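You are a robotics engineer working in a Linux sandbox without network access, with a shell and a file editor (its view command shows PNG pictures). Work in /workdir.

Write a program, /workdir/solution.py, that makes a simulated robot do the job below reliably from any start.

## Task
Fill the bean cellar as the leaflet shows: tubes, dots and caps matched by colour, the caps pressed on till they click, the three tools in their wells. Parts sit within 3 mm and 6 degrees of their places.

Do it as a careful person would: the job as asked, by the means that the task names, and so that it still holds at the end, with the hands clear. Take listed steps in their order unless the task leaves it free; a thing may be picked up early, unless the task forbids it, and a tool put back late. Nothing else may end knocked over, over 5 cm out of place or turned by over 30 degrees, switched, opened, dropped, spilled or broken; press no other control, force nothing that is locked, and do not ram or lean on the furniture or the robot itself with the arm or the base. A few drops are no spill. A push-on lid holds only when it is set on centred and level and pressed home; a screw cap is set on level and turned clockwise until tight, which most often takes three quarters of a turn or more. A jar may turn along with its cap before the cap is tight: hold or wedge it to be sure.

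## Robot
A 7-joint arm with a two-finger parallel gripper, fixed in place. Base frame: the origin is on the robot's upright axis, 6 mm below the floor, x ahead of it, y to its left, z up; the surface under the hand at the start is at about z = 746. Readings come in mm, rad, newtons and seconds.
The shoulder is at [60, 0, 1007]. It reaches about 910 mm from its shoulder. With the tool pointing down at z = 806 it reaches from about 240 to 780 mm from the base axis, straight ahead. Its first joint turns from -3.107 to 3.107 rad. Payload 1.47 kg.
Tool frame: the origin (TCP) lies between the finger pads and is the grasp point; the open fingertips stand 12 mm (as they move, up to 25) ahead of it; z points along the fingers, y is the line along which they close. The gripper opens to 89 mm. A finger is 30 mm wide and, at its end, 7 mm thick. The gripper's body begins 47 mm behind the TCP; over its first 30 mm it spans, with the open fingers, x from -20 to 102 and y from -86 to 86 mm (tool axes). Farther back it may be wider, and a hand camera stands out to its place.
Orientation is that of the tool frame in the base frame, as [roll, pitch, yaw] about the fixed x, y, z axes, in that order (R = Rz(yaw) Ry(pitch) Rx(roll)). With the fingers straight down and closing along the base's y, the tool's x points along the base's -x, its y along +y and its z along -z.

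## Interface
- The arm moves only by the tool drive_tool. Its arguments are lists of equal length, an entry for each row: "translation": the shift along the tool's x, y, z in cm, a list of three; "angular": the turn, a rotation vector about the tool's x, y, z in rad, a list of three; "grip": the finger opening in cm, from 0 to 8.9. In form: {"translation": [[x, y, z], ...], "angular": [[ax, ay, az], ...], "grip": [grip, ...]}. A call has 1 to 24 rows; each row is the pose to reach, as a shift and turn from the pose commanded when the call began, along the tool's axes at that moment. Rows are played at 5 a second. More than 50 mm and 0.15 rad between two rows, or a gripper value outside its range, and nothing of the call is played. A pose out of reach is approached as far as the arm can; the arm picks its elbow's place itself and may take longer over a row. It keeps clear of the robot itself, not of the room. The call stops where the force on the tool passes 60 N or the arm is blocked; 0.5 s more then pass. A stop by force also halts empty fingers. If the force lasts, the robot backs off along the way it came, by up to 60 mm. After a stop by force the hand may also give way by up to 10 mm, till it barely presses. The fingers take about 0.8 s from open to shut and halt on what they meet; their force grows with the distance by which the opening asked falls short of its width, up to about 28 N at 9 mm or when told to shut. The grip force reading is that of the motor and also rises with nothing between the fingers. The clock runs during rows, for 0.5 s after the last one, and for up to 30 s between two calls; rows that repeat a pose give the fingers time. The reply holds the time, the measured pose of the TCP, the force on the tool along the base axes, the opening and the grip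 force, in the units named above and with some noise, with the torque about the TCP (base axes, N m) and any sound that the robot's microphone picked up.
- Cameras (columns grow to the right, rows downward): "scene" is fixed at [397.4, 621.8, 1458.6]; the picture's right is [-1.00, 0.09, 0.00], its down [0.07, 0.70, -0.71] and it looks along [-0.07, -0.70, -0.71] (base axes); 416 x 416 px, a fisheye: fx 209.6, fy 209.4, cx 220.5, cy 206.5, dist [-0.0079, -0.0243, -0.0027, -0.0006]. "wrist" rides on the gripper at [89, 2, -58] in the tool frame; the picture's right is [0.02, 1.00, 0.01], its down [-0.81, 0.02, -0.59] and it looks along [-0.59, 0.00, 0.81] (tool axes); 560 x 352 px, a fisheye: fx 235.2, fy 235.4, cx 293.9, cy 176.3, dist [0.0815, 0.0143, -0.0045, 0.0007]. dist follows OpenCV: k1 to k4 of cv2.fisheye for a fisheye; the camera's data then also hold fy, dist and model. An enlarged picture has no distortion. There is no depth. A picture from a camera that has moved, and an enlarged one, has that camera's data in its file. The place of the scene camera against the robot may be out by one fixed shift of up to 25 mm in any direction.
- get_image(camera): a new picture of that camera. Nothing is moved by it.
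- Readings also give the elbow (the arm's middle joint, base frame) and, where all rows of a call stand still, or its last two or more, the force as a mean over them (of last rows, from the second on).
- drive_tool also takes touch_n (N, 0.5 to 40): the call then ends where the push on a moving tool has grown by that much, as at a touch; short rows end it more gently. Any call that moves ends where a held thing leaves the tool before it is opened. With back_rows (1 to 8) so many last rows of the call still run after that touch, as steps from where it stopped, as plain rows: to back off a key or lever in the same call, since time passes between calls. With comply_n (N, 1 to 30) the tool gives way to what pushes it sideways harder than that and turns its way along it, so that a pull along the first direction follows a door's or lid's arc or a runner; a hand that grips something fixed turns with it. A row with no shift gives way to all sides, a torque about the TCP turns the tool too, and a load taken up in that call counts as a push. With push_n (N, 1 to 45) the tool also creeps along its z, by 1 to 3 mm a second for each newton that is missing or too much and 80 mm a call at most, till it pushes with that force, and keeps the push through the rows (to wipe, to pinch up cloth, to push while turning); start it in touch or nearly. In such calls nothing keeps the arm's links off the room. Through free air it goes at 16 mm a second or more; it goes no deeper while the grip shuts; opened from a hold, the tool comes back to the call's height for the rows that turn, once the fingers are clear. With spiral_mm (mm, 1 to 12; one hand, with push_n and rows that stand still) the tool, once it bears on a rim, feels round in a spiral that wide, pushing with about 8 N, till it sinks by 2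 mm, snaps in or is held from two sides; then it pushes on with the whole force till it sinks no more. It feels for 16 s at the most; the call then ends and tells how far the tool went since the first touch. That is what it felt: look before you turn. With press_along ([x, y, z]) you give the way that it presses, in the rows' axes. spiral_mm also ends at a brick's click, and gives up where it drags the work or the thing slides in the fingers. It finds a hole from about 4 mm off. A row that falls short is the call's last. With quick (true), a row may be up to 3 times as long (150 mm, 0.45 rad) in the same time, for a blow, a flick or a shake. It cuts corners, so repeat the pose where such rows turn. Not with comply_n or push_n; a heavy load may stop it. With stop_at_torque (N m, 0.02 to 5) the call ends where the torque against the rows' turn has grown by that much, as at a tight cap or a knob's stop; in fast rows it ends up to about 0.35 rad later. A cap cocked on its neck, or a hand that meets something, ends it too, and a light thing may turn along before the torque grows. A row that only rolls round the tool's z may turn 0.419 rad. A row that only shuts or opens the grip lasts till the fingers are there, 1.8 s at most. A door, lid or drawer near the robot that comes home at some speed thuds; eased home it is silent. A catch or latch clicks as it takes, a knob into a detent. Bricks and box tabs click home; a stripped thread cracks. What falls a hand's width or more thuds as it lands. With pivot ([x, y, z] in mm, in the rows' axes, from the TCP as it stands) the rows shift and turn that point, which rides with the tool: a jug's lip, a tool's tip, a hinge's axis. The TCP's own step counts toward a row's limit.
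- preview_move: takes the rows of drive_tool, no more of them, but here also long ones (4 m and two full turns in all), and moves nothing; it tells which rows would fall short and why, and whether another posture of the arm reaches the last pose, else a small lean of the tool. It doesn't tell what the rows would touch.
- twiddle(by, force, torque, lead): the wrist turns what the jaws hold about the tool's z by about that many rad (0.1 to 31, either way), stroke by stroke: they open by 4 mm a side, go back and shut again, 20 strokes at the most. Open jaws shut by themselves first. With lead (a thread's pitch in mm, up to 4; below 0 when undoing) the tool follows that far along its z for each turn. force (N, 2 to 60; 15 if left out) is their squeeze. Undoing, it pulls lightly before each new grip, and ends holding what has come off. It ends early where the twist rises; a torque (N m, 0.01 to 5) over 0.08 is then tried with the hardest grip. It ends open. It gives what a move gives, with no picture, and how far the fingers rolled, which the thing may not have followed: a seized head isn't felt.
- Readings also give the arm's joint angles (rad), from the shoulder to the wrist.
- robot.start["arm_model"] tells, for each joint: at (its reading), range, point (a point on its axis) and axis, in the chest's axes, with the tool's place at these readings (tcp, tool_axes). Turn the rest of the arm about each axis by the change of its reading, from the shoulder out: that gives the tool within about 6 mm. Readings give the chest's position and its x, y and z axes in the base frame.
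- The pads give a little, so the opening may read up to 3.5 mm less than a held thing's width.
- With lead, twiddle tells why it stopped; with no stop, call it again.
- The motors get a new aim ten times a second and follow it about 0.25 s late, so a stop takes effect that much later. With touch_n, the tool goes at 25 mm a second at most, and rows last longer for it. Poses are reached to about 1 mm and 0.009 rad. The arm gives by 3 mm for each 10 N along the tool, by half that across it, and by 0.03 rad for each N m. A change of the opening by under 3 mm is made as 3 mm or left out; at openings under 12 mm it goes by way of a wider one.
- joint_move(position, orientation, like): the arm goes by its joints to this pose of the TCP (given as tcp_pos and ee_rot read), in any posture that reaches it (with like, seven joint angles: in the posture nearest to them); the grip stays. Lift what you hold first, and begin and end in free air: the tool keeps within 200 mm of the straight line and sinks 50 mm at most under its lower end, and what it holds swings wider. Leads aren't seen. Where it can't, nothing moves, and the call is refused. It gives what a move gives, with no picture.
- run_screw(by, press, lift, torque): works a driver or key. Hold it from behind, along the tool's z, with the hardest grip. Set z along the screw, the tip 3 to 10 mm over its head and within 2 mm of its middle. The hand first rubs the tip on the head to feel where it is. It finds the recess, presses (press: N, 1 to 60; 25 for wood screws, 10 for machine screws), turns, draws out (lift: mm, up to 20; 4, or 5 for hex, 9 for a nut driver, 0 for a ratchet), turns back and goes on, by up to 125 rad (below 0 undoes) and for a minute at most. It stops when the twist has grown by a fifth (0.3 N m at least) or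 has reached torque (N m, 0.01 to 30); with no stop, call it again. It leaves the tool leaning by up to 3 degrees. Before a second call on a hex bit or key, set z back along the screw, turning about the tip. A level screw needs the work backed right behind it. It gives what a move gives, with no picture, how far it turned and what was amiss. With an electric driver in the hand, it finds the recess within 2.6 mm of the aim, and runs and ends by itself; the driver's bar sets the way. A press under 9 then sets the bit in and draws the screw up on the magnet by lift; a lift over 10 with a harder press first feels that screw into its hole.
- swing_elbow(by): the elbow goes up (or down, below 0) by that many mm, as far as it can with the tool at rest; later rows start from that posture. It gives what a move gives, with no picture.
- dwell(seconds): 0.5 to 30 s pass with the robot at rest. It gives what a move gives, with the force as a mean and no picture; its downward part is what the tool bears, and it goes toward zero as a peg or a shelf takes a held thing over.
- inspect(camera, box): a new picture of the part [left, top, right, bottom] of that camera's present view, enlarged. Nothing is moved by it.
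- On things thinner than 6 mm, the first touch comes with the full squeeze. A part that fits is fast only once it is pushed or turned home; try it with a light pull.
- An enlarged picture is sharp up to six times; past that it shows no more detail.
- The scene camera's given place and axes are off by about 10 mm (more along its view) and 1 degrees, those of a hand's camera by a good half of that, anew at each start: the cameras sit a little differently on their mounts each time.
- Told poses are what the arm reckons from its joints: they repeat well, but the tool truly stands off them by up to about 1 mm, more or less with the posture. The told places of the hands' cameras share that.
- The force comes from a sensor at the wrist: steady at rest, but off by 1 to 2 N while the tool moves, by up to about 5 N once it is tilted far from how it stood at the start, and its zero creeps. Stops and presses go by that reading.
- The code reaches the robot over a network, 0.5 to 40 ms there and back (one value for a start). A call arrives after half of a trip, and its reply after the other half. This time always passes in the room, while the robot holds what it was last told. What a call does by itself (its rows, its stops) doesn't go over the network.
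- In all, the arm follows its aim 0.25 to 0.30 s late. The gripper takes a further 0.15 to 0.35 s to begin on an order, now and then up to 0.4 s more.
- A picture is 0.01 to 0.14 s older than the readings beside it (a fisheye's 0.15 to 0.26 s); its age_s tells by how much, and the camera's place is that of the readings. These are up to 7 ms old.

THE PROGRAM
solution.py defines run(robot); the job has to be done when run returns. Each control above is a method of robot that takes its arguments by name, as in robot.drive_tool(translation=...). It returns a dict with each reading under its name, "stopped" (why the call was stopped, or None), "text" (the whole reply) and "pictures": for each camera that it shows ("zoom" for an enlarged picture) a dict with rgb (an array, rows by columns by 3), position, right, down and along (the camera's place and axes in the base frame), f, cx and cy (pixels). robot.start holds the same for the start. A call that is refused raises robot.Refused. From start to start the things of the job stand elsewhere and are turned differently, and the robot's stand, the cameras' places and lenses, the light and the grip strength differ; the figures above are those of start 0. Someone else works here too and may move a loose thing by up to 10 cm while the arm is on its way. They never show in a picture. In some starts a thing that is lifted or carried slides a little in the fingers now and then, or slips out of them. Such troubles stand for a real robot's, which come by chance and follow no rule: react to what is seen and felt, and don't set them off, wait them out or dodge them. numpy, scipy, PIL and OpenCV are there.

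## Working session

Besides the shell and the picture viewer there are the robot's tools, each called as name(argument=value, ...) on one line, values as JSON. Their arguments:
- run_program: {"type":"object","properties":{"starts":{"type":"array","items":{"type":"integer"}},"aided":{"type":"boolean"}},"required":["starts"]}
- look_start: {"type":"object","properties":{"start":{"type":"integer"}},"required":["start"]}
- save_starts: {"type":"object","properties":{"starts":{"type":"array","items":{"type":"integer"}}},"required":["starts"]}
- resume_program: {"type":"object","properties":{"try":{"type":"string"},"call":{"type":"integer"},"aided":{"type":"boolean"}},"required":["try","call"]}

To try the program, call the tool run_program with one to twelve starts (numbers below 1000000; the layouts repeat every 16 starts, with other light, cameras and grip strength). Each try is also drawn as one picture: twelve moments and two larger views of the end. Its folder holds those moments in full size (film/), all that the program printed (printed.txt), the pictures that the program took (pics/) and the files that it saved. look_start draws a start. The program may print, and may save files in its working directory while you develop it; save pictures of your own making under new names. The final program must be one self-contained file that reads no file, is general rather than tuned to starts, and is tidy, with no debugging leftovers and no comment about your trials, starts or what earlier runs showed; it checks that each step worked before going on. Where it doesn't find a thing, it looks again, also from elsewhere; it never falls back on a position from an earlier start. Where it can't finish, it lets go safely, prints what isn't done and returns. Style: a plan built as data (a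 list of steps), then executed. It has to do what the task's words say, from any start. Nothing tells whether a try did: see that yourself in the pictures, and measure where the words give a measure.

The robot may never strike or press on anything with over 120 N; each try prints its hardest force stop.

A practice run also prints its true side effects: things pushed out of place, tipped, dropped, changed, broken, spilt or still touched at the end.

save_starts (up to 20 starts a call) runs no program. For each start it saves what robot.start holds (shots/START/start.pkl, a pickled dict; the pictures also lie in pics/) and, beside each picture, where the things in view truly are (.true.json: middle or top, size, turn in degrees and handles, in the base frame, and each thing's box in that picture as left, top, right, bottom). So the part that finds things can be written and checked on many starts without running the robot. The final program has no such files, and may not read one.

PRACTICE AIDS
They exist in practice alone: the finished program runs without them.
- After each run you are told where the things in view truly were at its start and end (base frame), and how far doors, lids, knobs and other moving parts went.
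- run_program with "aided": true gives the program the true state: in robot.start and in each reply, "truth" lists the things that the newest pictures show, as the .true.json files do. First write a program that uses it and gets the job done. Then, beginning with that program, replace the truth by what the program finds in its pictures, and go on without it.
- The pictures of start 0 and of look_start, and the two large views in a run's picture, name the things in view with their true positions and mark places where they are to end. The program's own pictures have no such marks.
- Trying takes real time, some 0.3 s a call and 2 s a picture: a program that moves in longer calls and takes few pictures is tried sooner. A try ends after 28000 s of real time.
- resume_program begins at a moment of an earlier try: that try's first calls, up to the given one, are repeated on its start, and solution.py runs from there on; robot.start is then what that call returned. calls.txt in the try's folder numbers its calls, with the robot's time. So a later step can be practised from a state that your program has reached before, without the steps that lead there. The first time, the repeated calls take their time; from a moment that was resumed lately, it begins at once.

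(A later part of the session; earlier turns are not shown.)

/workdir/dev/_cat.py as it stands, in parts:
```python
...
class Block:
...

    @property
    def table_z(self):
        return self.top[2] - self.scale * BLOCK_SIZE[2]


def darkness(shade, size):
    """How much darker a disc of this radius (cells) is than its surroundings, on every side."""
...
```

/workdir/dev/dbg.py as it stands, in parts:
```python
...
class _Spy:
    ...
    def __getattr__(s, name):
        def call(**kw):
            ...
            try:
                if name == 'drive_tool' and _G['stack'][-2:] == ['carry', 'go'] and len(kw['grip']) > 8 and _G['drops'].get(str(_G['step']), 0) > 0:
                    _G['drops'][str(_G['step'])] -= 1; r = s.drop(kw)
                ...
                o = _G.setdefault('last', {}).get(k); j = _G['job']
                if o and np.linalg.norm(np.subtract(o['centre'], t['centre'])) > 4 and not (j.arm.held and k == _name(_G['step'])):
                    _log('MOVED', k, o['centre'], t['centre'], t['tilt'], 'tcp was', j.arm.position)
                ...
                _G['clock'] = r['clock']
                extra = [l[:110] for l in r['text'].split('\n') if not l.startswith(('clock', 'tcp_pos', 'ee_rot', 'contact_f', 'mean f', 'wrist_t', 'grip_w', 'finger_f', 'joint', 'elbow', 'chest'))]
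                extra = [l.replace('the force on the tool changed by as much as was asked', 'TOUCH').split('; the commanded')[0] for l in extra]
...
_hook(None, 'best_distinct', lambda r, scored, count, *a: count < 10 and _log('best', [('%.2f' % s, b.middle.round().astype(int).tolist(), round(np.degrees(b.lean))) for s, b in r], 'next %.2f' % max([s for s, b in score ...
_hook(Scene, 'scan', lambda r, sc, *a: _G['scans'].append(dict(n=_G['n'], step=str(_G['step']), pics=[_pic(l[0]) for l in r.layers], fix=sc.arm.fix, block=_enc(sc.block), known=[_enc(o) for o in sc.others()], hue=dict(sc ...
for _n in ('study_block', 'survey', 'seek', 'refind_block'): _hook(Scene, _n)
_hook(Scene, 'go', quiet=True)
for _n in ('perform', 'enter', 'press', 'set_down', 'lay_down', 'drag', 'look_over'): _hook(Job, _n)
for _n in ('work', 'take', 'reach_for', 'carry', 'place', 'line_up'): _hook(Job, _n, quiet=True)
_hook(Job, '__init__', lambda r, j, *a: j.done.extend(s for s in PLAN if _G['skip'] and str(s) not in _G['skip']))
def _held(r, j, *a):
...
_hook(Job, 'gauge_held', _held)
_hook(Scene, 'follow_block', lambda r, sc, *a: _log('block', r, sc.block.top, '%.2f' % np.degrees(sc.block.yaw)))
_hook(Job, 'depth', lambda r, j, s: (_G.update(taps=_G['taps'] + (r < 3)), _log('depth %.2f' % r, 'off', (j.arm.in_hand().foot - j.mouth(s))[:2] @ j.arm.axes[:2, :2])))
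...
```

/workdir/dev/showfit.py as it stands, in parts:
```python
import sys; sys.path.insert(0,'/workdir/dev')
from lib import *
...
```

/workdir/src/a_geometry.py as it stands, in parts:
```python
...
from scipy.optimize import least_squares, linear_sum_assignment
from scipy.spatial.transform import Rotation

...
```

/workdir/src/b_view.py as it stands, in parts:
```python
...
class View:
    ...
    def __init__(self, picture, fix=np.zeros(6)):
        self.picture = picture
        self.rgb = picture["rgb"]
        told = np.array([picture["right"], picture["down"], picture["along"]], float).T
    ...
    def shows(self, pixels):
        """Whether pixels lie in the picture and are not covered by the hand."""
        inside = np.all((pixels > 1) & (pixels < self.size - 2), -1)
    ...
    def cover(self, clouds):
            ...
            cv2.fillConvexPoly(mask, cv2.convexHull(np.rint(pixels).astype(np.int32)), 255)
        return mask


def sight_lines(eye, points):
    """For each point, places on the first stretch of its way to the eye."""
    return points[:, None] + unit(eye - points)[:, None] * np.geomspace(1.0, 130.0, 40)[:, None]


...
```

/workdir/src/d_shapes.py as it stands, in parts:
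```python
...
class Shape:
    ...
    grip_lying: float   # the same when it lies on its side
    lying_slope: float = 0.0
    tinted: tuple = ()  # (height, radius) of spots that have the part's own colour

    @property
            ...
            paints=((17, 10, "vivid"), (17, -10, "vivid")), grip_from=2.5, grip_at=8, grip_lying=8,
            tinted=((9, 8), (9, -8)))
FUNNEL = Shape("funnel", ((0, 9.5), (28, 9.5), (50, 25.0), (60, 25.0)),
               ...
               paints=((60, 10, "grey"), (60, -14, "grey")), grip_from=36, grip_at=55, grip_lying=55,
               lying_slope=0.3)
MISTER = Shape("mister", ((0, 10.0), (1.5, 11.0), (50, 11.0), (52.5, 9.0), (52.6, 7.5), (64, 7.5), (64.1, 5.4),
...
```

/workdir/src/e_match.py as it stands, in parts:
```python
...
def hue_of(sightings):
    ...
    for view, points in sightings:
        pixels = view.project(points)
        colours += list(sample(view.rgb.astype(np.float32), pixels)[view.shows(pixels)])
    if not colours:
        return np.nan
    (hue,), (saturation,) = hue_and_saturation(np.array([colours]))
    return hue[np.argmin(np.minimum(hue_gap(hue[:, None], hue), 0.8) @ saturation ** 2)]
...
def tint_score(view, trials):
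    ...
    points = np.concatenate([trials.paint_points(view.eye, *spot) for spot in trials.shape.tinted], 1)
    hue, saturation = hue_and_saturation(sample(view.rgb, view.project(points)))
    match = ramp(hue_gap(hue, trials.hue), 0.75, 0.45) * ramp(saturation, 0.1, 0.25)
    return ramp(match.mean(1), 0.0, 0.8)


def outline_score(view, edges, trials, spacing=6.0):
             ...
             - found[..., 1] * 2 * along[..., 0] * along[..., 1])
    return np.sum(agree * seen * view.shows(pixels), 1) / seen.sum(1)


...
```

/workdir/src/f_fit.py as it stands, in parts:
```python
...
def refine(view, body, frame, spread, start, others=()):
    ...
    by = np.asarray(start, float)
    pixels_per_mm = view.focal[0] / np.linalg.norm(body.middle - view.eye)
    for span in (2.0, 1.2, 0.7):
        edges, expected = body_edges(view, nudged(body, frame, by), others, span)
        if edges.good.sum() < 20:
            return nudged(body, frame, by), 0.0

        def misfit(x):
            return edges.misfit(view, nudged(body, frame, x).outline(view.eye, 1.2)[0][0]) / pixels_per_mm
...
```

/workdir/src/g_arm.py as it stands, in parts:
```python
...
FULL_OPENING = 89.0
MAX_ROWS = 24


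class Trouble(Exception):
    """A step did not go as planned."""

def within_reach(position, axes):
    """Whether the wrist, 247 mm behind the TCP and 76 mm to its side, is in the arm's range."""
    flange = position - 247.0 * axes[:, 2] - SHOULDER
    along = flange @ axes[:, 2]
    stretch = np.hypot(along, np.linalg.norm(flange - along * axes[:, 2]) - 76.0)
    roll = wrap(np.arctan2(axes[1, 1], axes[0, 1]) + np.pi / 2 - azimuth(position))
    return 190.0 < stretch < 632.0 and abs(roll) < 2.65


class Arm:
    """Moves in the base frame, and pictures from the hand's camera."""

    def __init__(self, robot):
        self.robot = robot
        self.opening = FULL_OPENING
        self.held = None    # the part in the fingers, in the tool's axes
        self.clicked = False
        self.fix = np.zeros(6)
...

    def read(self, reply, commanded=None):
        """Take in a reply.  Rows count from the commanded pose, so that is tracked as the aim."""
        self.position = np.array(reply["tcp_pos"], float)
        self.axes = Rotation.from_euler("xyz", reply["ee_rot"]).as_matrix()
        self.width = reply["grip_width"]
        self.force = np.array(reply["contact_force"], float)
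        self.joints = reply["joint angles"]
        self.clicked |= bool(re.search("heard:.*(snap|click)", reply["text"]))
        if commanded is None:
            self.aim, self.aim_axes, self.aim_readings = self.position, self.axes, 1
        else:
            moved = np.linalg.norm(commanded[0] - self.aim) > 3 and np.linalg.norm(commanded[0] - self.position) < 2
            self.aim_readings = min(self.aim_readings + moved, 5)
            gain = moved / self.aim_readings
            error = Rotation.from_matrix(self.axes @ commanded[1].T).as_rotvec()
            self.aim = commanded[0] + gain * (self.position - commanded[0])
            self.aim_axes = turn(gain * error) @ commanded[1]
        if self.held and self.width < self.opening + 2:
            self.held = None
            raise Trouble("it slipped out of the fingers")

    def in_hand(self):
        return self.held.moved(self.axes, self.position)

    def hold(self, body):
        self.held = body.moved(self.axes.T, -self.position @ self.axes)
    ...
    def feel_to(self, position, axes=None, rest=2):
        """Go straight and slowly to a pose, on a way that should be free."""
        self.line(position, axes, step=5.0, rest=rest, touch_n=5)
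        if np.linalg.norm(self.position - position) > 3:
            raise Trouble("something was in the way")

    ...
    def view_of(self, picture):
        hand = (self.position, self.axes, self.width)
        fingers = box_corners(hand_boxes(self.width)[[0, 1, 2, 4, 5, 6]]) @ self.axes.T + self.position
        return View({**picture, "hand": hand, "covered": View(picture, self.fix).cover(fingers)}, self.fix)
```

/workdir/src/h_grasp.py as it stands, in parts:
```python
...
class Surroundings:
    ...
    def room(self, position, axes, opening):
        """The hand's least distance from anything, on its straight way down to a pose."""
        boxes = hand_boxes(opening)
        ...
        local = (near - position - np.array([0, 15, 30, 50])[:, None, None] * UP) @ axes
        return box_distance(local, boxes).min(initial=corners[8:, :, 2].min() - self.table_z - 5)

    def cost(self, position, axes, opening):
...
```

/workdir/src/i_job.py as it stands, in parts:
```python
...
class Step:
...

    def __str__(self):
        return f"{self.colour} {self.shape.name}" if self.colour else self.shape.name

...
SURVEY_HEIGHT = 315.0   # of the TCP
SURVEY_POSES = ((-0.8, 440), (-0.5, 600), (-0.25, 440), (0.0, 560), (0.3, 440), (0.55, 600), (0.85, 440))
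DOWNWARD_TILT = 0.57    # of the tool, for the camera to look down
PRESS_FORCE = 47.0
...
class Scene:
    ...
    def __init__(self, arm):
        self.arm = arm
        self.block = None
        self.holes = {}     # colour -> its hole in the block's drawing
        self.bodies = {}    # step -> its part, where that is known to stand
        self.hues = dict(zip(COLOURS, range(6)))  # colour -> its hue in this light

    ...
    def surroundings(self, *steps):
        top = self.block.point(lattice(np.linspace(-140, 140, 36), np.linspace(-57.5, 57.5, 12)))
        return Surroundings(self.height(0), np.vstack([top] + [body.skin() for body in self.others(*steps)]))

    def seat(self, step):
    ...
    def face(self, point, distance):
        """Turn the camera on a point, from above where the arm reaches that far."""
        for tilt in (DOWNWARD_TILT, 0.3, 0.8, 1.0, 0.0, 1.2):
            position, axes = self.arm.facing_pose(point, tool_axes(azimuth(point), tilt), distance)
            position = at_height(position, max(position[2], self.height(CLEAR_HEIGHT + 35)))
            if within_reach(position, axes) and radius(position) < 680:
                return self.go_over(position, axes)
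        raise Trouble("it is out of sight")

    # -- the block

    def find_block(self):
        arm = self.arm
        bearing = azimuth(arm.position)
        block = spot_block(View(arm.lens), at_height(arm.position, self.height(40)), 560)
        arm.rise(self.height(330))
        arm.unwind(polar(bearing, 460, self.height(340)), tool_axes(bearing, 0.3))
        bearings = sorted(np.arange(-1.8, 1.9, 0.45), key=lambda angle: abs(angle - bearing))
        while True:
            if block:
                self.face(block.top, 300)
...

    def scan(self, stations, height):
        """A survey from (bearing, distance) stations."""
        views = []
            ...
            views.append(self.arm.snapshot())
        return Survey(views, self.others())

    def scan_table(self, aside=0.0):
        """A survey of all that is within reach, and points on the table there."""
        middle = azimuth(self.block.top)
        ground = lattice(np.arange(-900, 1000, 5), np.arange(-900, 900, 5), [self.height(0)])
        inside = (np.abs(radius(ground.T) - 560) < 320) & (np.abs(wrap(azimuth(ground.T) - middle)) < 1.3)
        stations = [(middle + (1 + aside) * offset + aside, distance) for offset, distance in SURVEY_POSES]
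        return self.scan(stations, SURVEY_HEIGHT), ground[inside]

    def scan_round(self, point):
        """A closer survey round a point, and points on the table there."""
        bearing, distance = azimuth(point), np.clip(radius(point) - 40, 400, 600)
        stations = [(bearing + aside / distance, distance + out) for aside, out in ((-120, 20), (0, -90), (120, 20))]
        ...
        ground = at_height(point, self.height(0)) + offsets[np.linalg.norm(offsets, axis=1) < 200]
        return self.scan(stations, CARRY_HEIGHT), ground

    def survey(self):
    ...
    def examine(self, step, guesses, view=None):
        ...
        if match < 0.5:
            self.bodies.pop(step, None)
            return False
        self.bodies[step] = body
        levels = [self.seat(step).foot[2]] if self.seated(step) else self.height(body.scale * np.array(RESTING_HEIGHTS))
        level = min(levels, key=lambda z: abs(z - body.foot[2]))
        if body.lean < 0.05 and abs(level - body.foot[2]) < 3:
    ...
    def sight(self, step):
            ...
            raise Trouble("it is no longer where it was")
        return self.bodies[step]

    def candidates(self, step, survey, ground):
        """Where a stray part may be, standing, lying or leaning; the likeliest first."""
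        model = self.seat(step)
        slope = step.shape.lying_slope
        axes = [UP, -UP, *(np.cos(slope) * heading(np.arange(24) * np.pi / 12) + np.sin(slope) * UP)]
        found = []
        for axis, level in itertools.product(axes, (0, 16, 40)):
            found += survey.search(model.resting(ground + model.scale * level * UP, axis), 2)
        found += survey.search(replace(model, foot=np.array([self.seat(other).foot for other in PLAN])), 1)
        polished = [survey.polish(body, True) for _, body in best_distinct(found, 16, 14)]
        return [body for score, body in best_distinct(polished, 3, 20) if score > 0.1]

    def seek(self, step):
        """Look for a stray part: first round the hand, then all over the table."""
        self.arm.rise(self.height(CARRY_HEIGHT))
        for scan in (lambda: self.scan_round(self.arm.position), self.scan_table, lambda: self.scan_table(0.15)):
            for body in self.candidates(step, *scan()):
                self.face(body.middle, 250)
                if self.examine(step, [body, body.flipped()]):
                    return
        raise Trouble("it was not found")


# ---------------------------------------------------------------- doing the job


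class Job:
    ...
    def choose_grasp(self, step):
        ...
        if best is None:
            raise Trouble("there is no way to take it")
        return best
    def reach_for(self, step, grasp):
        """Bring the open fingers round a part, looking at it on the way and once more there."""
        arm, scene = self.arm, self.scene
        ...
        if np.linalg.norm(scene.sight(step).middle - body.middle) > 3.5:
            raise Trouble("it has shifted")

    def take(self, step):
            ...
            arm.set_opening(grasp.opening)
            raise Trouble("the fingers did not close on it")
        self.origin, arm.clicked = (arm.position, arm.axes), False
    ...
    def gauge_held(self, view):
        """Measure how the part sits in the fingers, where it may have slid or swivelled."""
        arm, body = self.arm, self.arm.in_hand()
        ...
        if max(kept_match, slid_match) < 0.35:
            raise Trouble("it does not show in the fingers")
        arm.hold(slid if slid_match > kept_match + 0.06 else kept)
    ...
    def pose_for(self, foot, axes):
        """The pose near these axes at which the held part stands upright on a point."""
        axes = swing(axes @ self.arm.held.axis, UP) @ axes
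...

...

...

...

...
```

```bash
cd /workdir && cp -r src /tmp/src_v012 && cat > /tmp/e1.py <<'E'
import sys; sys.path.insert(0,'/workdir/dev')
from sub import *
sub('src/b_view.py',
 ('        self.picture = picture\n','        self.picture, self.fix = picture, fix\n'),
 ('"""Whether pixels lie in the picture and are not covered by the hand."""','"""Whether pixels lie in the picture and are not covered by something known."""'),
 ('''        return mask

''','''        return mask

    def without(self, clouds):
        """The same view, with what these things cover left out."""
        return View({**self.picture, "covered": self.picture.get("covered", 0) | self.cover(clouds)}, self.fix)

'''))
sub('src/d_shapes.py',
 ("    lying_slope: float = 0.0\n","    lying_slope: float = 0.0\n    max_lean: float = 2.2  # more for a part that can come to rest on its head\n"),
 ("            tinted=((9, 8), (9, -8)))","            max_lean=np.pi, tinted=((9, 8), (9, -8)))"),
 ("               lying_slope=0.3)","               lying_slope=0.3, max_lean=np.pi)"))
subdef('src/d_shapes.py','flipped','''
    def variants(self):
        """The places that are easily taken for this one: end for end, and quite upright."""
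        pivot = np.mean([height for height, _ in self.shape.tinted] or self.shape.height / 2)
        bodies = [self, replace(self, foot=self.at(2 * pivot), axis=-self.axis)]
        bodies += [replace(body, foot=body.middle - self.scale * self.shape.height / 2 * UP, axis=UP)
                   for body in bodies if 0.02 < body.lean < 0.3]
        return [body for body in bodies if body.lean <= self.shape.max_lean]
''')
sub('src/e_match.py',
 ('''    hue, saturation = hue_and_saturation(sample(view.rgb, view.project(points)))
    match = ramp(hue_gap(hue, trials.hue), 0.75, 0.45) * ramp(saturation, 0.1, 0.25)
    return ramp(match.mean(1), 0.0, 0.8)
''','''    pixels = view.project(points)
    hue, saturation = hue_and_saturation(sample(view.rgb, pixels))
    match, shown = ramp(hue_gap(hue, trials.hue), 0.75, 0.45) * ramp(saturation, 0.1, 0.25), view.shows(pixels)
    return ramp((np.sum(match * shown, 1) + 0.2) / (shown.sum(1) + 0.3), 0.0, 0.8)
'''),
 ('''    return np.sum(agree * seen * view.shows(pixels), 1) / seen.sum(1)
''','''    shown = seen & view.shows(pixels)
    return np.sum(agree * shown, 1) / np.maximum(shown.sum(1), 0.5 * seen.sum(1) + 1)
'''))
sub('src/f_fit.py',
 ('''    pixels_per_mm = view.focal[0] / np.linalg.norm(body.middle - view.eye)
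    trials = nudged(body, frame, nudges)
''','''    pixels_per_mm = view.focal[0] / np.linalg.norm(body.middle - view.eye)
    outline = body.outline(view.eye, 6.0)[0][0]
    outline = outline[~body.hides(view.eye, outline, -0.3)]
    view = view.without([other.skin() for other in others
                         if isinstance(other, Body) and other.hides(view.eye, outline, 0.0).any()])
    trials = nudged(body, frame, nudges)
'''))
subdef('src/g_arm.py','within_reach','''
def within_reach(position, axes):
    """Whether the wrist is in the arm's range."""
    flange = position - WRIST_BEHIND * axes[:, 2] - SHOULDER
    along = flange @ axes[:, 2]
    stretch = np.hypot(along, np.linalg.norm(flange - along * axes[:, 2]) - WRIST_ASIDE)
    roll = wrap(np.arctan2(axes[1, 1], axes[0, 1]) + np.pi / 2 - azimuth(position))
    return 190.0 < stretch < 632.0 and abs(roll) < 2.65


def forearm(position, axes):
    """Points along the forearm from the wrist on, as low as it may lie."""
    flange = position - WRIST_BEHIND * axes[:, 2]
    aside = -heading(azimuth(flange)) - 2 * UP
    wrist = flange + WRIST_ASIDE * unit(aside - (aside @ axes[:, 2]) * axes[:, 2])
    return wrist + np.arange(0, 201, 40)[:, None] * unit(SHOULDER + 100 * UP - wrist)
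''')
sub('src/g_arm.py',("MAX_ROWS = 24\n","MAX_ROWS = 24\nWRIST_BEHIND, WRIST_ASIDE = 247.0, 76.0  # from the TCP\nFOREARM_RADIUS = 62.0\n"))
subdef('src/g_arm.py','read','''
    def read(self, reply, commanded=None):
        self.position = np.array(reply["tcp_pos"], float)
        self.axes = Rotation.from_euler("xyz", reply["ee_rot"]).as_matrix()
        self.width = reply["grip_width"]
        self.force = np.array(reply["contact_force"], float)
        self.joints = reply["joint angles"]
        self.clicked |= bool(re.search("heard:.*(snap|click)", reply["text"]))
        if commanded:
            self.track(*commanded)
        else:
            self.aim, self.aim_axes, self.aim_readings = self.position, self.axes, 1
        if self.held and self.width < self.opening + 2:
            self.held = None
            raise Trouble("it slipped out of the fingers")

    def track(self, position, axes):
        """Rows count from the commanded pose, so that is kept as the aim; free moves pull it to the readings."""
        way = np.linalg.norm(position - self.aim)
        free = way > 3 and np.linalg.norm(self.force) < 6.5
        self.aim_readings = min(self.aim_readings + free, 5)
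        gain, error = free / self.aim_readings, self.position - position
        self.aim = position + free * np.clip(max(way / 300, np.linalg.norm(error) - 1), gain, 1) * error
        self.aim_axes = turn(gain * Rotation.from_matrix(self.axes @ axes.T).as_rotvec()) @ axes
''')
sub('src/g_arm.py',
 ('''        self.line(position, axes, step=5.0, rest=rest, touch_n=5)
        if np.linalg.norm(self.position - position) > 3:
''','''        arrived = self.line(position, axes, step=5.0, rest=rest, touch_n=5)
        if not arrived and np.linalg.norm(self.position - position) > 3:
'''),
 ('''        hand = (self.position, self.axes, self.width)
''',''),
 ('''        return View({**picture, "hand": hand, "covered": View(picture, self.fix).cover(fingers)}, self.fix)
''','''        return View({**picture, "hand": (self.position, self.axes, self.width)}, self.fix).without(fingers)
'''))
sub('src/h_grasp.py',
 ('''"""The hand's least distance from anything, on its straight way down to a pose."""''','''"""The least distance of hand and forearm from anything, on the straight way down to a pose."""'''),
 ('''        return box_distance(local, boxes).min(initial=corners[8:, :, 2].min() - self.table_z - 5)
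''','''        hand_room = box_distance(local, boxes).min(initial=corners[8:, :, 2].min() - self.table_z - 5)
        bone = forearm(position, axes)
        arm_room = min(cdist(bone, self.points).min(), bone[0, 2] - self.table_z - 20) - FOREARM_RADIUS
        return min(hand_room, arm_room)
'''))
sub('src/a_geometry.py',("from scipy.spatial.transform","from scipy.spatial.distance import cdist\nfrom scipy.spatial.transform"))

J='src/i_job.py'
sub(J,
 ('''SURVEY_POSES = ((-0.8, 440), (-0.5, 600), (-0.25, 440), (0.0, 560), (0.3, 440), (0.55, 600), (0.85, 440))
''','''SURVEY_STATIONS = ((-0.85, 380), (-0.35, 380), (0.15, 380), (0.6, 380), (1.05, 380),  # bearing from the block's,
                   (0.9, 590), (0.6, 590), (0.25, 590), (-0.2, 590), (-0.6, 590))     # distance from the shoulder
SIDE_LOOKS = ((0, 0), (1.2, 0), (-1.2, 0), (2.3, 0), (-2.3, 0), (0, 1.0), (0.8, 1.0), (-0.8, 1.0))  # roll, tilt
'''),
 ('''        self.block = None
''','''        self.block = self.leaflet = None
'''),
 ('''        self.hues = dict(''','''        self.lost = {}      # step -> where its part was missed
        self.hues = dict('''),
 ('''        return Surroundings(self.height(0), np.vstack([top] + [body.skin() for body in self.others(*steps)]))
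''','''        things = filter(None, [self.leaflet, *self.others(*steps)])
        return Surroundings(self.height(0), np.vstack([top] + [thing.skin() for thing in things]))

    def hidden(self, pose, points, *steps):
        """The share of the points that the other parts hide from the camera at this pose."""
        eye = self.arm.eye_at(*pose)
        return np.mean(np.any([body.hides(eye, points, 2.0) for body in self.others(*steps)], 0))
'''),
 ("for tilt in (DOWNWARD_TILT, 0.3, 0.8, 1.0, 0.0, 1.2):","for tilt in (DOWNWARD_TILT, 0.3, 0.8, 1.0, 0.0):"),
 ('''            position = at_height(position, max(position[2], self.height(CLEAR_HEIGHT + 35)))
            if within_reach(position, axes) and radius(position) < 680:
                return self.go_over(position, axes)
        raise Trouble("it is out of sight")
''','''            if within_reach(position, axes) and radius(position) < 680:
                return self.go_over(position, axes)
        raise Trouble("it is out of sight")

    def viewpoints(self, step, body):
        """Poses for slanting looks at a part from different sides, the freest first."""
        surroundings, poses = self.surroundings(), []
        lowest = self.height(CARRY_HEIGHT if self.arm.held else CLEAR_HEIGHT + 45)
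        for roll, tilt in SIDE_LOOKS:
            position, axes = self.arm.facing_pose(body.middle, tool_axes(azimuth(body.middle) + roll, tilt), 210)
            pose = at_height(position, max(position[2], lowest)), axes
            if surroundings.cost(*pose, FULL_OPENING) == 0:
                poses.append(pose)
        return sorted(poses, key=lambda pose: round(self.hidden(pose, body.skin(), step), 1))
'''),
 ('''        return Survey(views, self.others())
''','''        self.leaflet = self.leaflet or find_leaflet(views, self.block)
        return Survey(views, self.others()), ground[~self.leaflet.covers(ground)] if self.leaflet else ground
'''),
 ('''    def scan(self, stations, height):
        """A survey from (bearing, distance) stations."""''','''    def scan(self, stations, height, ground):
        """A survey from (bearing, distance) stations, and those points on the ground that are worth searching."""'''),
 ('''        """A survey of all that is within reach, and points on the table there."""\n''',''),
 ('''        """A closer survey round a point, and points on the table there."""\n''',''),
 ('''        stations = [(middle + (1 + aside) * offset + aside, distance) for offset, distance in SURVEY_POSES]
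        return self.scan(stations, SURVEY_HEIGHT), ground[inside]
''','''        stations = [(middle + (1 + aside) * offset - aside, distance) for offset, distance in SURVEY_STATIONS]
        return self.scan(stations, SURVEY_HEIGHT, ground[inside])
'''),
 ("        return self.scan(stations, CARRY_HEIGHT), ground\n","        return self.scan(stations, CARRY_HEIGHT, ground)\n"),
 ('''            self.bodies.pop(step, None)
            return False
        self.bodies[step] = body
''','''            self.bodies.pop(step, None)
            self.lost.setdefault(step, guesses[0].middle)
            return False
        self.bodies[step] = body
'''),
 ('''        return self.bodies[step]

    def candidates''','''        return self.bodies[step]

    def shows_seated(self, step, view=None):
        return self.examine(step, [self.seat(step)], view) and self.seated(step)

    def verify(self, step):
        """Whether a part is in its place, by a look from here or else from other sides."""
        if self.shows_seated(step):
            return True
        for pose in self.viewpoints(step, self.seat(step))[:3]:
            self.go_over(*pose)
            if self.shows_seated(step):
                return True
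        return False

    def confirm(self, step, guess):
        """Whether looks from two sides agree that a part is near the guess."""
        looks = []
        for pose in self.viewpoints(step, guess)[:3]:
            self.go_over(*pose)
            looks.append(self.examine(step, guess.variants()))
            guess = self.bodies.get(step, guess)
            if looks.count(looks[-1]) == 2:
                break
        return step in self.bodies

    def candidates'''),
 ('''        axes = [UP, -UP, *(np.cos(slope) * heading(np.arange(24) * np.pi / 12) + np.sin(slope) * UP)]
''','''        axes = [UP, -UP, *(np.cos(slope) * heading(np.arange(24) * np.pi / 12) + np.sin(slope) * UP)]
        axes = [axis for axis in axes if angle_between(axis, UP) <= step.shape.max_lean]
'''))
subdef(J,'seek','''
    def seek(self, step):
        """Look for a stray part: first round where it was missed, then all over the table."""
        centre = self.lost.get(step, self.arm.position)
        for scan in (lambda: self.scan_round(centre), self.scan_table, lambda: self.scan_table(0.15)):
            if any(self.confirm(step, body) for body in self.candidates(step, *scan())):
                return
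        raise Trouble("it was not found")
''')
E
python3 /tmp/e1.py && grep -n "class Job" src/i_job.py
```

```text
303:class Job:
```

```bash
cd /workdir && python3 - <<'E'
s=open('src/i_job.py').read()
head=s[:s.index('# ---------------------------------------------------------------- doing the job')]
head=head.replace('''self.candidates(step, *scan())):
                return
''','''self.candidates(step, *scan())):
                self.lost.pop(step, None)
                return
''')
head=head.replace('''    def __str__(self):
        return f"{self.colour}''','''    @property
    def tube(self):
        return Step(TUBE, self.colour)

    def __str__(self):
        return f"{self.colour}''')
open('src/i_job.py','w').write(head)
E
git mv 2>/dev/null; mv src/i_job.py src/i_scene.py; cat > src/j_job.py <<'E'
# ---------------------------------------------------------------- doing the job


class Job:
    def __init__(self, robot):
        self.arm = Arm(robot)
        self.scene = Scene(self.arm)
        self.done, self.pressed = [], []
        self.attempts = collections.Counter()
        self.holding = None  # the step whose part was taken last
        self.origin = None   # the pose at which it was taken
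        self.homes = {}      # step -> a point on which its part has stood upright
        self.tried = collections.defaultdict(list)  # step -> poses at which it was tried to take its part

    # -- taking a part

    def choose_pose(self, step, point, held_point, tilt, opening):
        """The cost and the tool's axes of the best way to bring a point in the tool's axes to a point."""
        scene = self.scene
        surroundings = scene.surroundings(step, step.tube)
        watched = at_height(point, scene.block.top[2]) + np.outer((0, 15, 30), UP)
        options = []
        for yaw in scene.block.yaw + np.arange(24) * np.pi / 12:
            axes = tool_axes(yaw, tilt)
            position = point - axes @ held_point
            roll = abs(wrap(yaw - azimuth(position)))
            cost = surroundings.cost(position, axes, opening) + roll + 4 * max(0, roll - 2.2)
            options.append((cost + 7 * scene.hidden((position, axes), watched, step, step.tube), axes))
        return min(options, key=lambda option: option[0])

    def choose_upright_pose(self, step, foot, held, width):
        """The same for standing a part of this width on a point."""
        tilt = upright_tilt(held)
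        return self.choose_pose(step, foot, held.foot, tilt, width + 10) if -1.0 < tilt < 1.35 else (np.inf, None)

    def choose_grasp(self, step):
        """The grasp that is best both where the part is and where it is to go."""
        body, seat, surroundings = self.scene.bodies[step], self.scene.seat(step), self.scene.surroundings(step)
        placing, best, best_cost = {}, None, np.inf
        for grasp in grasps(body):
            if grasp.cost >= best_cost:
                break
            held, position = grasp.held(body), body.foot + grasp.offset
            tilt = round(upright_tilt(held), 2)
            if tilt not in placing:
                placing[tilt] = min(self.choose_upright_pose(step, seat.foot, held, grasp.width)[0], 200)
                if placing[tilt] == 200 and step in self.homes:
                    placing[tilt] = 100 + min(self.choose_upright_pose(step, self.homes[step], held, grasp.width)[0], 100)
            repeats = sum(np.linalg.norm(place - position) < 25 and axes[:, 0] @ grasp.axes[:, 0] > 0.8
                          for place, axes in self.tried[step])
            cost = grasp.cost + placing[tilt] + 25 * repeats
            if cost < best_cost:
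                cost += surroundings.cost(position, grasp.axes, grasp.opening)
            if cost < best_cost:
                best, best_cost = grasp, cost
        if best is None:
            raise Trouble("there is no way to take it")
        return best

    def reach_for(self, step, grasp):
        """Bring the open fingers round a part, looking at it on the way and once more there."""
        arm, scene = self.arm, self.scene
        body = scene.bodies[step]
        position = body.foot + grasp.offset
        lowest = (box_corners(hand_boxes(grasp.opening)) @ grasp.axes.T + position)[..., 2].min()
        near = body.skin()[:, 2].max() + 12 - lowest
        far = max(scene.height(CLEAR_HEIGHT) - lowest, near)
        arm.rise(scene.height(CARRY_HEIGHT))
        arm.opening = grasp.opening
        scene.go_over(position + far * UP, grasp.axes)
        arm.feel_to(scene.sight(step).foot + grasp.offset + near * UP)
        body = scene.sight(step) if far > near + 30 else scene.bodies[step]
        arm.feel_to(body.foot + grasp.offset)
        if np.linalg.norm(scene.sight(step).middle - body.middle) > 3.5:
            raise Trouble("it has shifted")

    def take(self, step):
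        arm, scene = self.arm, self.scene
        grasp = self.choose_grasp(step)
        self.tried[step].append((scene.bodies[step].foot + grasp.offset, grasp.axes))
        self.reach_for(step, grasp)
        body = scene.bodies.pop(step)
        scene.lost.pop(step, None)
        arm.set_opening(grasp.width - 12)
        if abs(arm.width - grasp.width + 1) > 4:
            arm.set_opening(grasp.opening)
            raise Trouble("the fingers did not close on it")
        if body.lean < 0.02:
            self.homes.setdefault(step, body.foot)
        self.holding, self.origin, arm.clicked = step, (arm.position, arm.axes), False
        arm.hold(body)
        arm.held = replace(arm.held, foot=arm.held.foot * (1, 0, 1), axis=unit(arm.held.axis * (1, 0, 1)))
        arm.line(arm.aim + 20 * UP, step=7.0)

    def gauge_held(self, view):
        """Measure how the part sits in the fingers, where it may have slid or swivelled."""
        arm, body = self.arm, self.arm.in_hand()
        across = unit(np.cross(body.axis, arm.axes[:, 1]))
        frame = np.column_stack([across, np.cross(body.axis, across), body.axis])
        kept, kept_match = refine(view, body, frame, np.array([0.5, 0.5, 0.15, 1.0, 1.5]), np.full(5, 0.01))
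        nudges = lattice(np.arange(-9, 9.1, 1.5), [0], np.arange(-21, 9.1, 1.5), [0], np.arange(-24, 24.1, 2))
        slid, slid_match = measure(view, body, frame, nudges, np.array([5, 0.5, 10, 1.0, 10]))
        if max(kept_match, slid_match) < 0.35:
            raise Trouble("it does not show in the fingers")
        arm.hold(slid if slid_match > kept_match + 0.06 else kept)

    # -- setting a part down

    def pose_for(self, foot, axes):
        """The pose near these axes at which the held part stands upright on a point."""
        axes = swing(axes @ self.arm.held.axis, UP) @ axes
        return foot - axes @ self.arm.held.foot, axes

    def mouth(self, step):
        """Where the part's foot is as it starts to go in or on."""
        if step.shape is CAP:
            return self.scene.bodies[step.tube].at(TUBE.height)
        return self.scene.seat(step).at(WELL_DEPTH)

    def depth(self, step):
        return self.mouth(step)[2] - self.arm.in_hand().foot[2]

    def hover(self, step):
        """Hold the part upright, high over its place."""
        arm, foot = self.arm, self.scene.seat(step).foot
        cost, axes = self.choose_upright_pose(step, foot, arm.held, arm.width)
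        if not np.isfinite(cost):
            self.put_back()
            raise Trouble("held like this, there is no room for the hand at its place")
        position, axes = self.pose_for(foot, axes)
        self.scene.go(at_height(position, self.scene.height(CARRY_HEIGHT)), axes)

    def carry(self, step):
        """Bring the part to just over its place, after a look at both."""
        arm, scene = self.arm, self.scene
        self.hover(step)
        self.gauge_held(arm.close_up(arm.in_hand().skin()))
        if not scene.follow_block(arm.close_up(scene.block.rim())):
            scene.refind_block()
        if step.shape is CAP and not scene.verify(step.tube):
            self.done.remove(step.tube)
            raise Trouble("its tube is not in place")
        self.hover(step)
        arm.line(*self.pose_for(at_height(self.mouth(step), scene.height(CLEAR_HEIGHT + 8)), arm.aim_axes))
        arm.feel_to(*self.pose_for(self.mouth(step) + 8 * UP, arm.aim_axes))

    def line_up(self, step):
        """Measure the part and its place in one picture."""
        arm, scene = self.arm, self.scene
        around = at_height(self.mouth(step), scene.block.top[2]) + 55 * heading(np.arange(8) * np.pi / 4)
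        view = arm.close_up(np.vstack([arm.in_hand().skin(), around]))
        self.gauge_held(view)
        if step.shape is not CAP:
            scene.follow_block(view)
            return
        tube = scene.bodies[step.tube]
        if not scene.shows_seated(step.tube, view):
            scene.bodies[step.tube] = tube

    def enter(self, step):
        """Tap at the mouth, and in a small ring round it, till the part goes in."""
        arm = self.arm
        ring = heading(np.arctan2(arm.axes[1, 0], arm.axes[0, 0]) + np.array([3, 2, 4, 1, 5, 0]) * np.pi / 3)
        for count, offset in enumerate([np.zeros(3), *(0.8 * ring)]):
            if count % 3 == 0:
                self.line_up(step)
            arm.line(*self.pose_for(self.mouth(step) + offset + 2 * UP, arm.aim_axes))
            arm.line(arm.aim - 7 * UP, step=0.8, touch_n=5 if step.shape is CAP else 2.5)
            if self.depth(step) > 3:
                return
            arm.line(arm.aim + 2.5 * UP, rest=2)
        arm.line(*self.pose_for(self.mouth(step), arm.aim_axes))
        arm.play([(arm.aim, arm.aim_axes)] * 3, push_n=8, spiral_mm=4, press_along=(-UP @ arm.aim_axes).tolist())
        if self.depth(step) < 3:
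            raise Trouble("it did not go in")

    def let_go(self):
        """Open the fingers a little and lift them clear; gives the part as it was left."""
        arm, body = self.arm, self.arm.in_hand()
        arm.held = None
        arm.set_opening(arm.width + 10)
        arm.rise(max(body.skin()[:, 2].max() + 55, self.scene.height(160)), step=15.0, rest=2)
        return body

    def place(self, step):
        arm, scene = self.arm, self.scene
        self.carry(step)
        self.enter(step)
        rest = arm.in_hand().foot[2] - scene.seat(step).foot[2]
        arm.line(arm.aim - (rest + 6) * UP, step=1.5, touch_n=8 if step.shape is CAP else 4)
        self.let_go()
        if not scene.verify(step):
            raise Trouble("it does not sit in its place")
        if arm.clicked:
            self.pressed.append(step)

    def set_down(self, position, axes):
        """Lower the held part from over a pose till it bears on something, and leave it there."""
        arm, scene = self.arm, self.scene
        scene.go(at_height(position, scene.height(CARRY_HEIGHT)), axes)
        if arm.line(position + 8 * UP, step=5.0, touch_n=3):
            arm.line(position - 25 * UP, step=1.0, touch_n=2)
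        scene.examine(self.holding, self.let_go().variants())

    def put_back(self):
        """Stand the held part where it once stood if the hand can; else leave it as it was taken."""
        arm, pose, home = self.arm, self.origin, self.homes.get(self.holding)
        if home is not None:
            cost, axes = self.choose_upright_pose(self.holding, home, arm.held, arm.width)
            if np.isfinite(cost):
                pose = self.pose_for(home, axes)
        self.set_down(*pose)

    def lay_down(self, step):
        """Put a part that stood on its head on its side, from where it can be taken the right way."""
        held = self.arm.held
        ground = held.moved(self.origin[1], self.origin[0]).at(held.shape.height)
        slope = held.shape.lying_slope
        middle = held.resting(ground, np.array([np.cos(slope), 0, np.sin(slope)])).middle
        tilt = upright_tilt(held) - np.sign(upright_tilt(held)) * (np.pi / 2 - slope / 2)
        _, axes = self.choose_pose(step, middle, held.middle, tilt, self.arm.width + 10)
        self.set_down(middle - axes @ held.middle, axes)

    def press(self, step):
        """Press a cap with the shut fingers, harder and harder till it clicks."""
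        arm, top = self.arm, self.scene.bodies[step].at(CAP.height)
        for tilt in (0.0, 0.1, 0.2, 0.3, 0.45):
            fingertip = np.array([-13.0 if tilt else 0.0, 0.0, fingertip_reach(0.0)])
            cost, axes = self.choose_pose(step, top, fingertip, tilt, 0.0)
            if np.isfinite(cost):
                break
        position = top - axes @ fingertip
        self.scene.go_over(position + 20 * UP, axes)
        arm.set_opening(0.0)
        arm.clicked = False
        if arm.line(position - 8 * UP, step=2.0, touch_n=4):
            del self.scene.bodies[step]
            raise Trouble("the fingers did not meet the cap")
        spot = arm.position
        while not arm.clicked and arm.force[2] < PRESS_FORCE and spot[2] - arm.aim[2] < 45:
            easing = at_height(spot - arm.position + 0.3 * arm.force, 0.0)
            if not arm.line(arm.aim + easing - (5 if arm.force[2] < 36 else 2.5) * UP, step=2.5):
                break
        arm.line(spot)
        arm.rise(position[2] + 40)
        if not arm.clicked:
            raise Trouble("it did not click")
        self.pressed.append(step)

    # -- the steps

    def perform(self, step):
        """One attempt at a step, from wherever its part now is."""
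        arm, scene = self.arm, self.scene
        if arm.held and (self.holding != step or self.attempts[step] % 3 == 0):
            self.put_back()
        if not arm.held and step not in scene.bodies:
            scene.seek(step)
        if not arm.held and not scene.seated(step):
            self.take(step)
        if arm.held and abs(upright_tilt(arm.held)) > np.pi / 2 + 0.3:
            self.lay_down(step)
            return
        if arm.held:
            self.place(step)
        if step.shape is CAP and step not in self.pressed:
            self.press(step)
        self.done.append(step)

    def look_over(self):
        """Look at every part once more; a step whose part has left its place is taken up again."""
        scene = self.scene
        scene.refind_block()
        side = min(scene.block.yaw + np.array([-1, 1]) * np.pi / 2, key=lambda yaw: abs(wrap(yaw - azimuth(scene.block.top))))
        scene.go_over(at_height(scene.block.top + 50 * heading(side), scene.height(190)), tool_axes(side))
        self.done = list(filter(scene.verify, self.done))

    def withdraw(self):
        """Put down what is still held and lift the hand clear."""
        if self.arm.held:
            self.put_back()
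        self.arm.rise(self.scene.height(CARRY_HEIGHT + 40))

    def attempt(self, label, action, *arguments):
        """Run an action; tells whether it went without trouble."""
        try:
            action(*arguments)
        except (Trouble, self.arm.robot.Refused) as trouble:
            print(f"{label}: {trouble}")
            return False
        return True

    def remaining(self):
        return [step for step in PLAN if step not in self.done]

    def work(self):
        for look in (self.scene.study_block, self.scene.survey):
            if not any(self.attempt("first look", look) for _ in range(3)):
                return
        while self.remaining() and self.attempts[self.remaining()[0]] < MAX_ATTEMPTS:
            step = self.remaining()[0]
            self.attempts[step] += 1
            self.attempt(step, self.perform, step)
            if not self.remaining():
                self.attempt("last look", self.look_over)


def run(robot):
    job = Job(robot)
    job.work()
    job.attempt("withdrawing", job.withdraw)
    left = job.remaining()
    print("Not done: " + ", ".join(map(str, left)) if left else "The bean cellar is filled.")
E
python3 - <<'E'
import sys; sys.path.insert(0,'/workdir/dev')
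from sub import *
sub('/workdir/dev/dbg.py',
 ("'joint', 'elbow', 'chest'))]","'joint', 'elbow', 'chest', 'hardest'))]"),
 ("for l in r.layers]","for l in r[0].layers]"),
 ("('study_block', 'survey', 'seek', 'refind_block')","('study_block', 'survey', 'seek', 'refind_block', 'confirm')"),
 ("_hook(Scene, 'go', quiet=True)","for _n in ('go', 'verify'): _hook(Scene, _n, quiet=True)\n_hook(Scene, 'viewpoints', lambda r, *a: (_log('viewpoints', len(r)), _ev('V')))\n_hook(None, 'find_leaflet', lambda r, *a: (_log('leaflet', r), r or _ev('NO LEAFLET')))"),
 ("['carry', 'go']","['hover', 'go']"),
 ("'reach_for', 'carry', 'place', 'line_up')","'reach_for', 'carry', 'hover', 'place', 'line_up')"),
 ("_hook(Job, '__init__', lambda r, j, *a: j.done.extend(s for s in PLAN if _G['skip'] and str(s) not in _G['skip']))","_rem = Job.remaining\nJob.remaining = lambda j: [s for s in _rem(j) if not _G['skip'] or str(s) in _G['skip']]"),
 ("_hook(Scene, 'follow_block'","_ver = Scene.verify\ndef _verify(sc, step):\n    old, _G['step'] = _G['step'], step\n    try: return _ver(sc, step)\n    finally: _G['step'] = old\nScene.verify = _verify\n_hook(Scene, 'follow_block'"),
 ("not (j.arm.held and k == _name(_G['step']))","not (j.arm.held and k == _name(j.holding))"))
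E
cat > dev/t8.py <<'E'
from scanlib import *
for run,V,b,T in first_scans(sys.argv[1] if len(sys.argv)>1 else '0*'):
    st=pickle.load(open('/workdir/shots/0/start.pkl','rb')); j=Job(types.SimpleNamespace(start=st)); sc=j.scene
    t0=time.time(); sc.block=b; sc.holes=dict(zip(COLOURS,HOLES)); sc.go=lambda *a:None; it=itertools.cycle(V); j.arm.snapshot=lambda:next(it)
    import _cat; _cat.SURVEY_STATIONS=[(0,400)]*len(V)
    sc.survey()
    print(run,' '.join('%s%s:%.0f'%(str(s)[:2],s.shape.name[0],np.linalg.norm((B.middle-t)[:2])) for s,B in sc.bodies.items() for t in [[t['centre'] for n,t in T.items() if kind(n) is s.shape and n.startswith(s.colour or '')][0]]),'%.0fs'%(time.time()-t0))
    t0=time.time(); out=[]
    for s in PLAN:
        try:
            g=j.choose_grasp(s); h=g.held(sc.bodies[s]); c,ax=j.choose_upright_pose(s,sc.seat(s).foot,h,g.width)
            out.append('%.0f/%.0f/%.0f@%.0f'%(g.cost,sc.surroundings(s).room(sc.bodies[s].foot+g.offset,g.axes,g.opening),c,np.degrees(wrap(np.arctan2(ax[1,0],ax[0,0])-b.yaw))))
        except Trouble: out.append('X')
        sc.bodies[s]=sc.seat(s)
    print('   ',*out,'%.1fs'%(time.time()-t0),[len(sc.viewpoints(s,sc.seat(s))) for s in PLAN[::5]])
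E
nproc; cd dev && (python3 t8.py '012_start3*' & python3 t8.py '012_start4*' & python3 t8.py '011*' & wait)
```

```text
2
012_start40 blc:1 rec:1 yec:1 orc:1 grc:1 puc:2 fuf:1 ort:1 ret:1 yet:2 grt:1 put:2 blt:2 mim:366 brb:3 4s
    0/10/0@-180 0/11/4@-150 0/10/4@-150 0/117/4@-150 0/39/4@-150 0/117/4@-150 1/11/0@-180 3/18/5@-180 0/12/5@165 3/39/5@-180 0/29/5@165 0/82/5@165 3/83/2@-90 10/0/5@120 0/109/1@-105 7.1s [8, 7, 7]
012_start41 rec:1 yec:1 orc:2 puc:2 blc:2 grc:2 fuf:2 ret:0 ort:2 grt:1 yet:1 blt:3 put:1 mim:1 brb:2 5s
    0/11/0@90 0/12/1@15 0/14/1@15 0/64/1@15 0/30/1@15 0/57/1@15 0/11/1@150 0/17/4@30 0/11/4@30 0/52/4@30 0/24/4@30 0/22/1@15 3/103/3@105 0/37/4@90 0/114/0@90 2.6s [7, 7, 7]
011_start0 blc:2 yec:2 rec:2 puc:1 orc:2 grc:2 fuf:1 ret:1 yet:1 grt:1 ort:3 blt:1 put:1 mim:2 brb:3 8s
    0/12/0@75 0/121/1@15 0/121/1@15 0/11/1@15 0/34/1@15 0/48/1@15 1/6/2@165 0/21/4@30 0/52/4@30 1/11/4@30 0/15/4@30 0/53/1@15 3/102/3@105 6/25/3@90 0/61/3@-75 3.9s [7, 8, 8]
011_start6 blc:1 rec:1 yec:2 puc:1 orc:3 grc:2 fuf:3 yet:1 ret:3 blt:3 ort:0 put:2 grt:3 mim:2 brb:2 7s
    19/9/0@15 0/35/0@15 0/66/0@15 9/14/1@0 6/22/0@0 12/54/0@0 0/10/1@30 1/10/4@30 0/27/4@30 0/21/4@30 0/24/4@30 0/82/0@15 0/100/2@-90 0/71/5@90 3/114/1@90 2.8s [7, 8, 7]
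012_start35 blc:2 orc:1 rec:1 puc:2 yec:2 grc:3 fuf:2 blt:1 yet:1 ret:1 put:2 grt:1 ort:2 mim:0 brb:2 8s
    0/15/0@0 0/35/0@0 0/12/0@0 1/11/0@0 0/57/0@0 0/123/0@0 0/17/0@30 0/11/3@30 0/22/3@30 0/36/3@30 0/52/3@30 0/21/0@0 0/102/1@-90 0/102/4@-75 0/115/1@-75 3.0s [5, 8, 7]
012_start36 blc:1 rec:1 yec:0 orc:0 grc:1 puc:2 fuf:3 ort:1 ret:1 put:1 blt:1 yet:1 grt:2 mim:2 brb:0 7s
    6/11/0@30 3/67/0@15 0/10/0@15 12/41/1@0 6/31/1@0 6/60/0@0 0/13/2@165 1/10/5@15 0/37/5@15 6/18/1@-15 3/40/3@15 6/82/0@15 9/96/1@90 0/98/5@90 0/58/1@90 3.1s [7, 3, 3]
012_start37 yec:2 blc:2 rec:2 puc:3 orc:3 grc:4 fuf:4 ort:2 ret:2 yet:2 put:1 grt:1 blt:2 mim:3 brb:2 4s
    0/15/0@0 0/25/0@0 0/12/0@0 3/10/0@0 0/59/0@0 3/125/0@0 0/10/0@-30 0/11/3@-30 0/52/3@-30 0/14/3@-30 6/34/0@-15 3/30/0@0 12/96/1@75 0/39/4@-75 0/115/1@-75 2.2s [7, 3, 8]
012_start39 rec:3 yec:0 blc:2 orc:2 grc:2 puc:3 fuf:6 ret:1 grt:1 ort:2 yet:2 put:1 blt:1 mim:1 brb:1 4s
    0/12/0@105 0/10/2@15 0/118/1@15 0/28/1@15 0/11/1@15 0/118/1@15 0/9/1@165 0/11/6@165 0/11/6@165 0/13/6@165 0/54/6@30 0/28/1@15 0/99/5@-105 0/24/4@90 0/110/2@90 2.4s [8, 8, 8]
```

```bash
cd /workdir && python3 - <<'E'
import sys; sys.path.insert(0,'/workdir/dev')
from sub import *
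sub('src/j_job.py',
('''            self.take(step)
        if arm.held and abs(upright_tilt(arm.held)) > np.pi / 2 + 0.3:
            self.lay_down(step)
            return
''','''            body = scene.bodies[step]
            self.take(step)
            if body.lean > np.pi - LEAN_LIMIT:
                return self.lay_down(step, body.at(body.shape.height))
'''),
("def lay_down(self, step):","def lay_down(self, step, ground):"),
("        ground = held.moved(self.origin[1], self.origin[0]).at(held.shape.height)\n",""))
E
dev/mk.sh
```

```text
1745 solution.py
```

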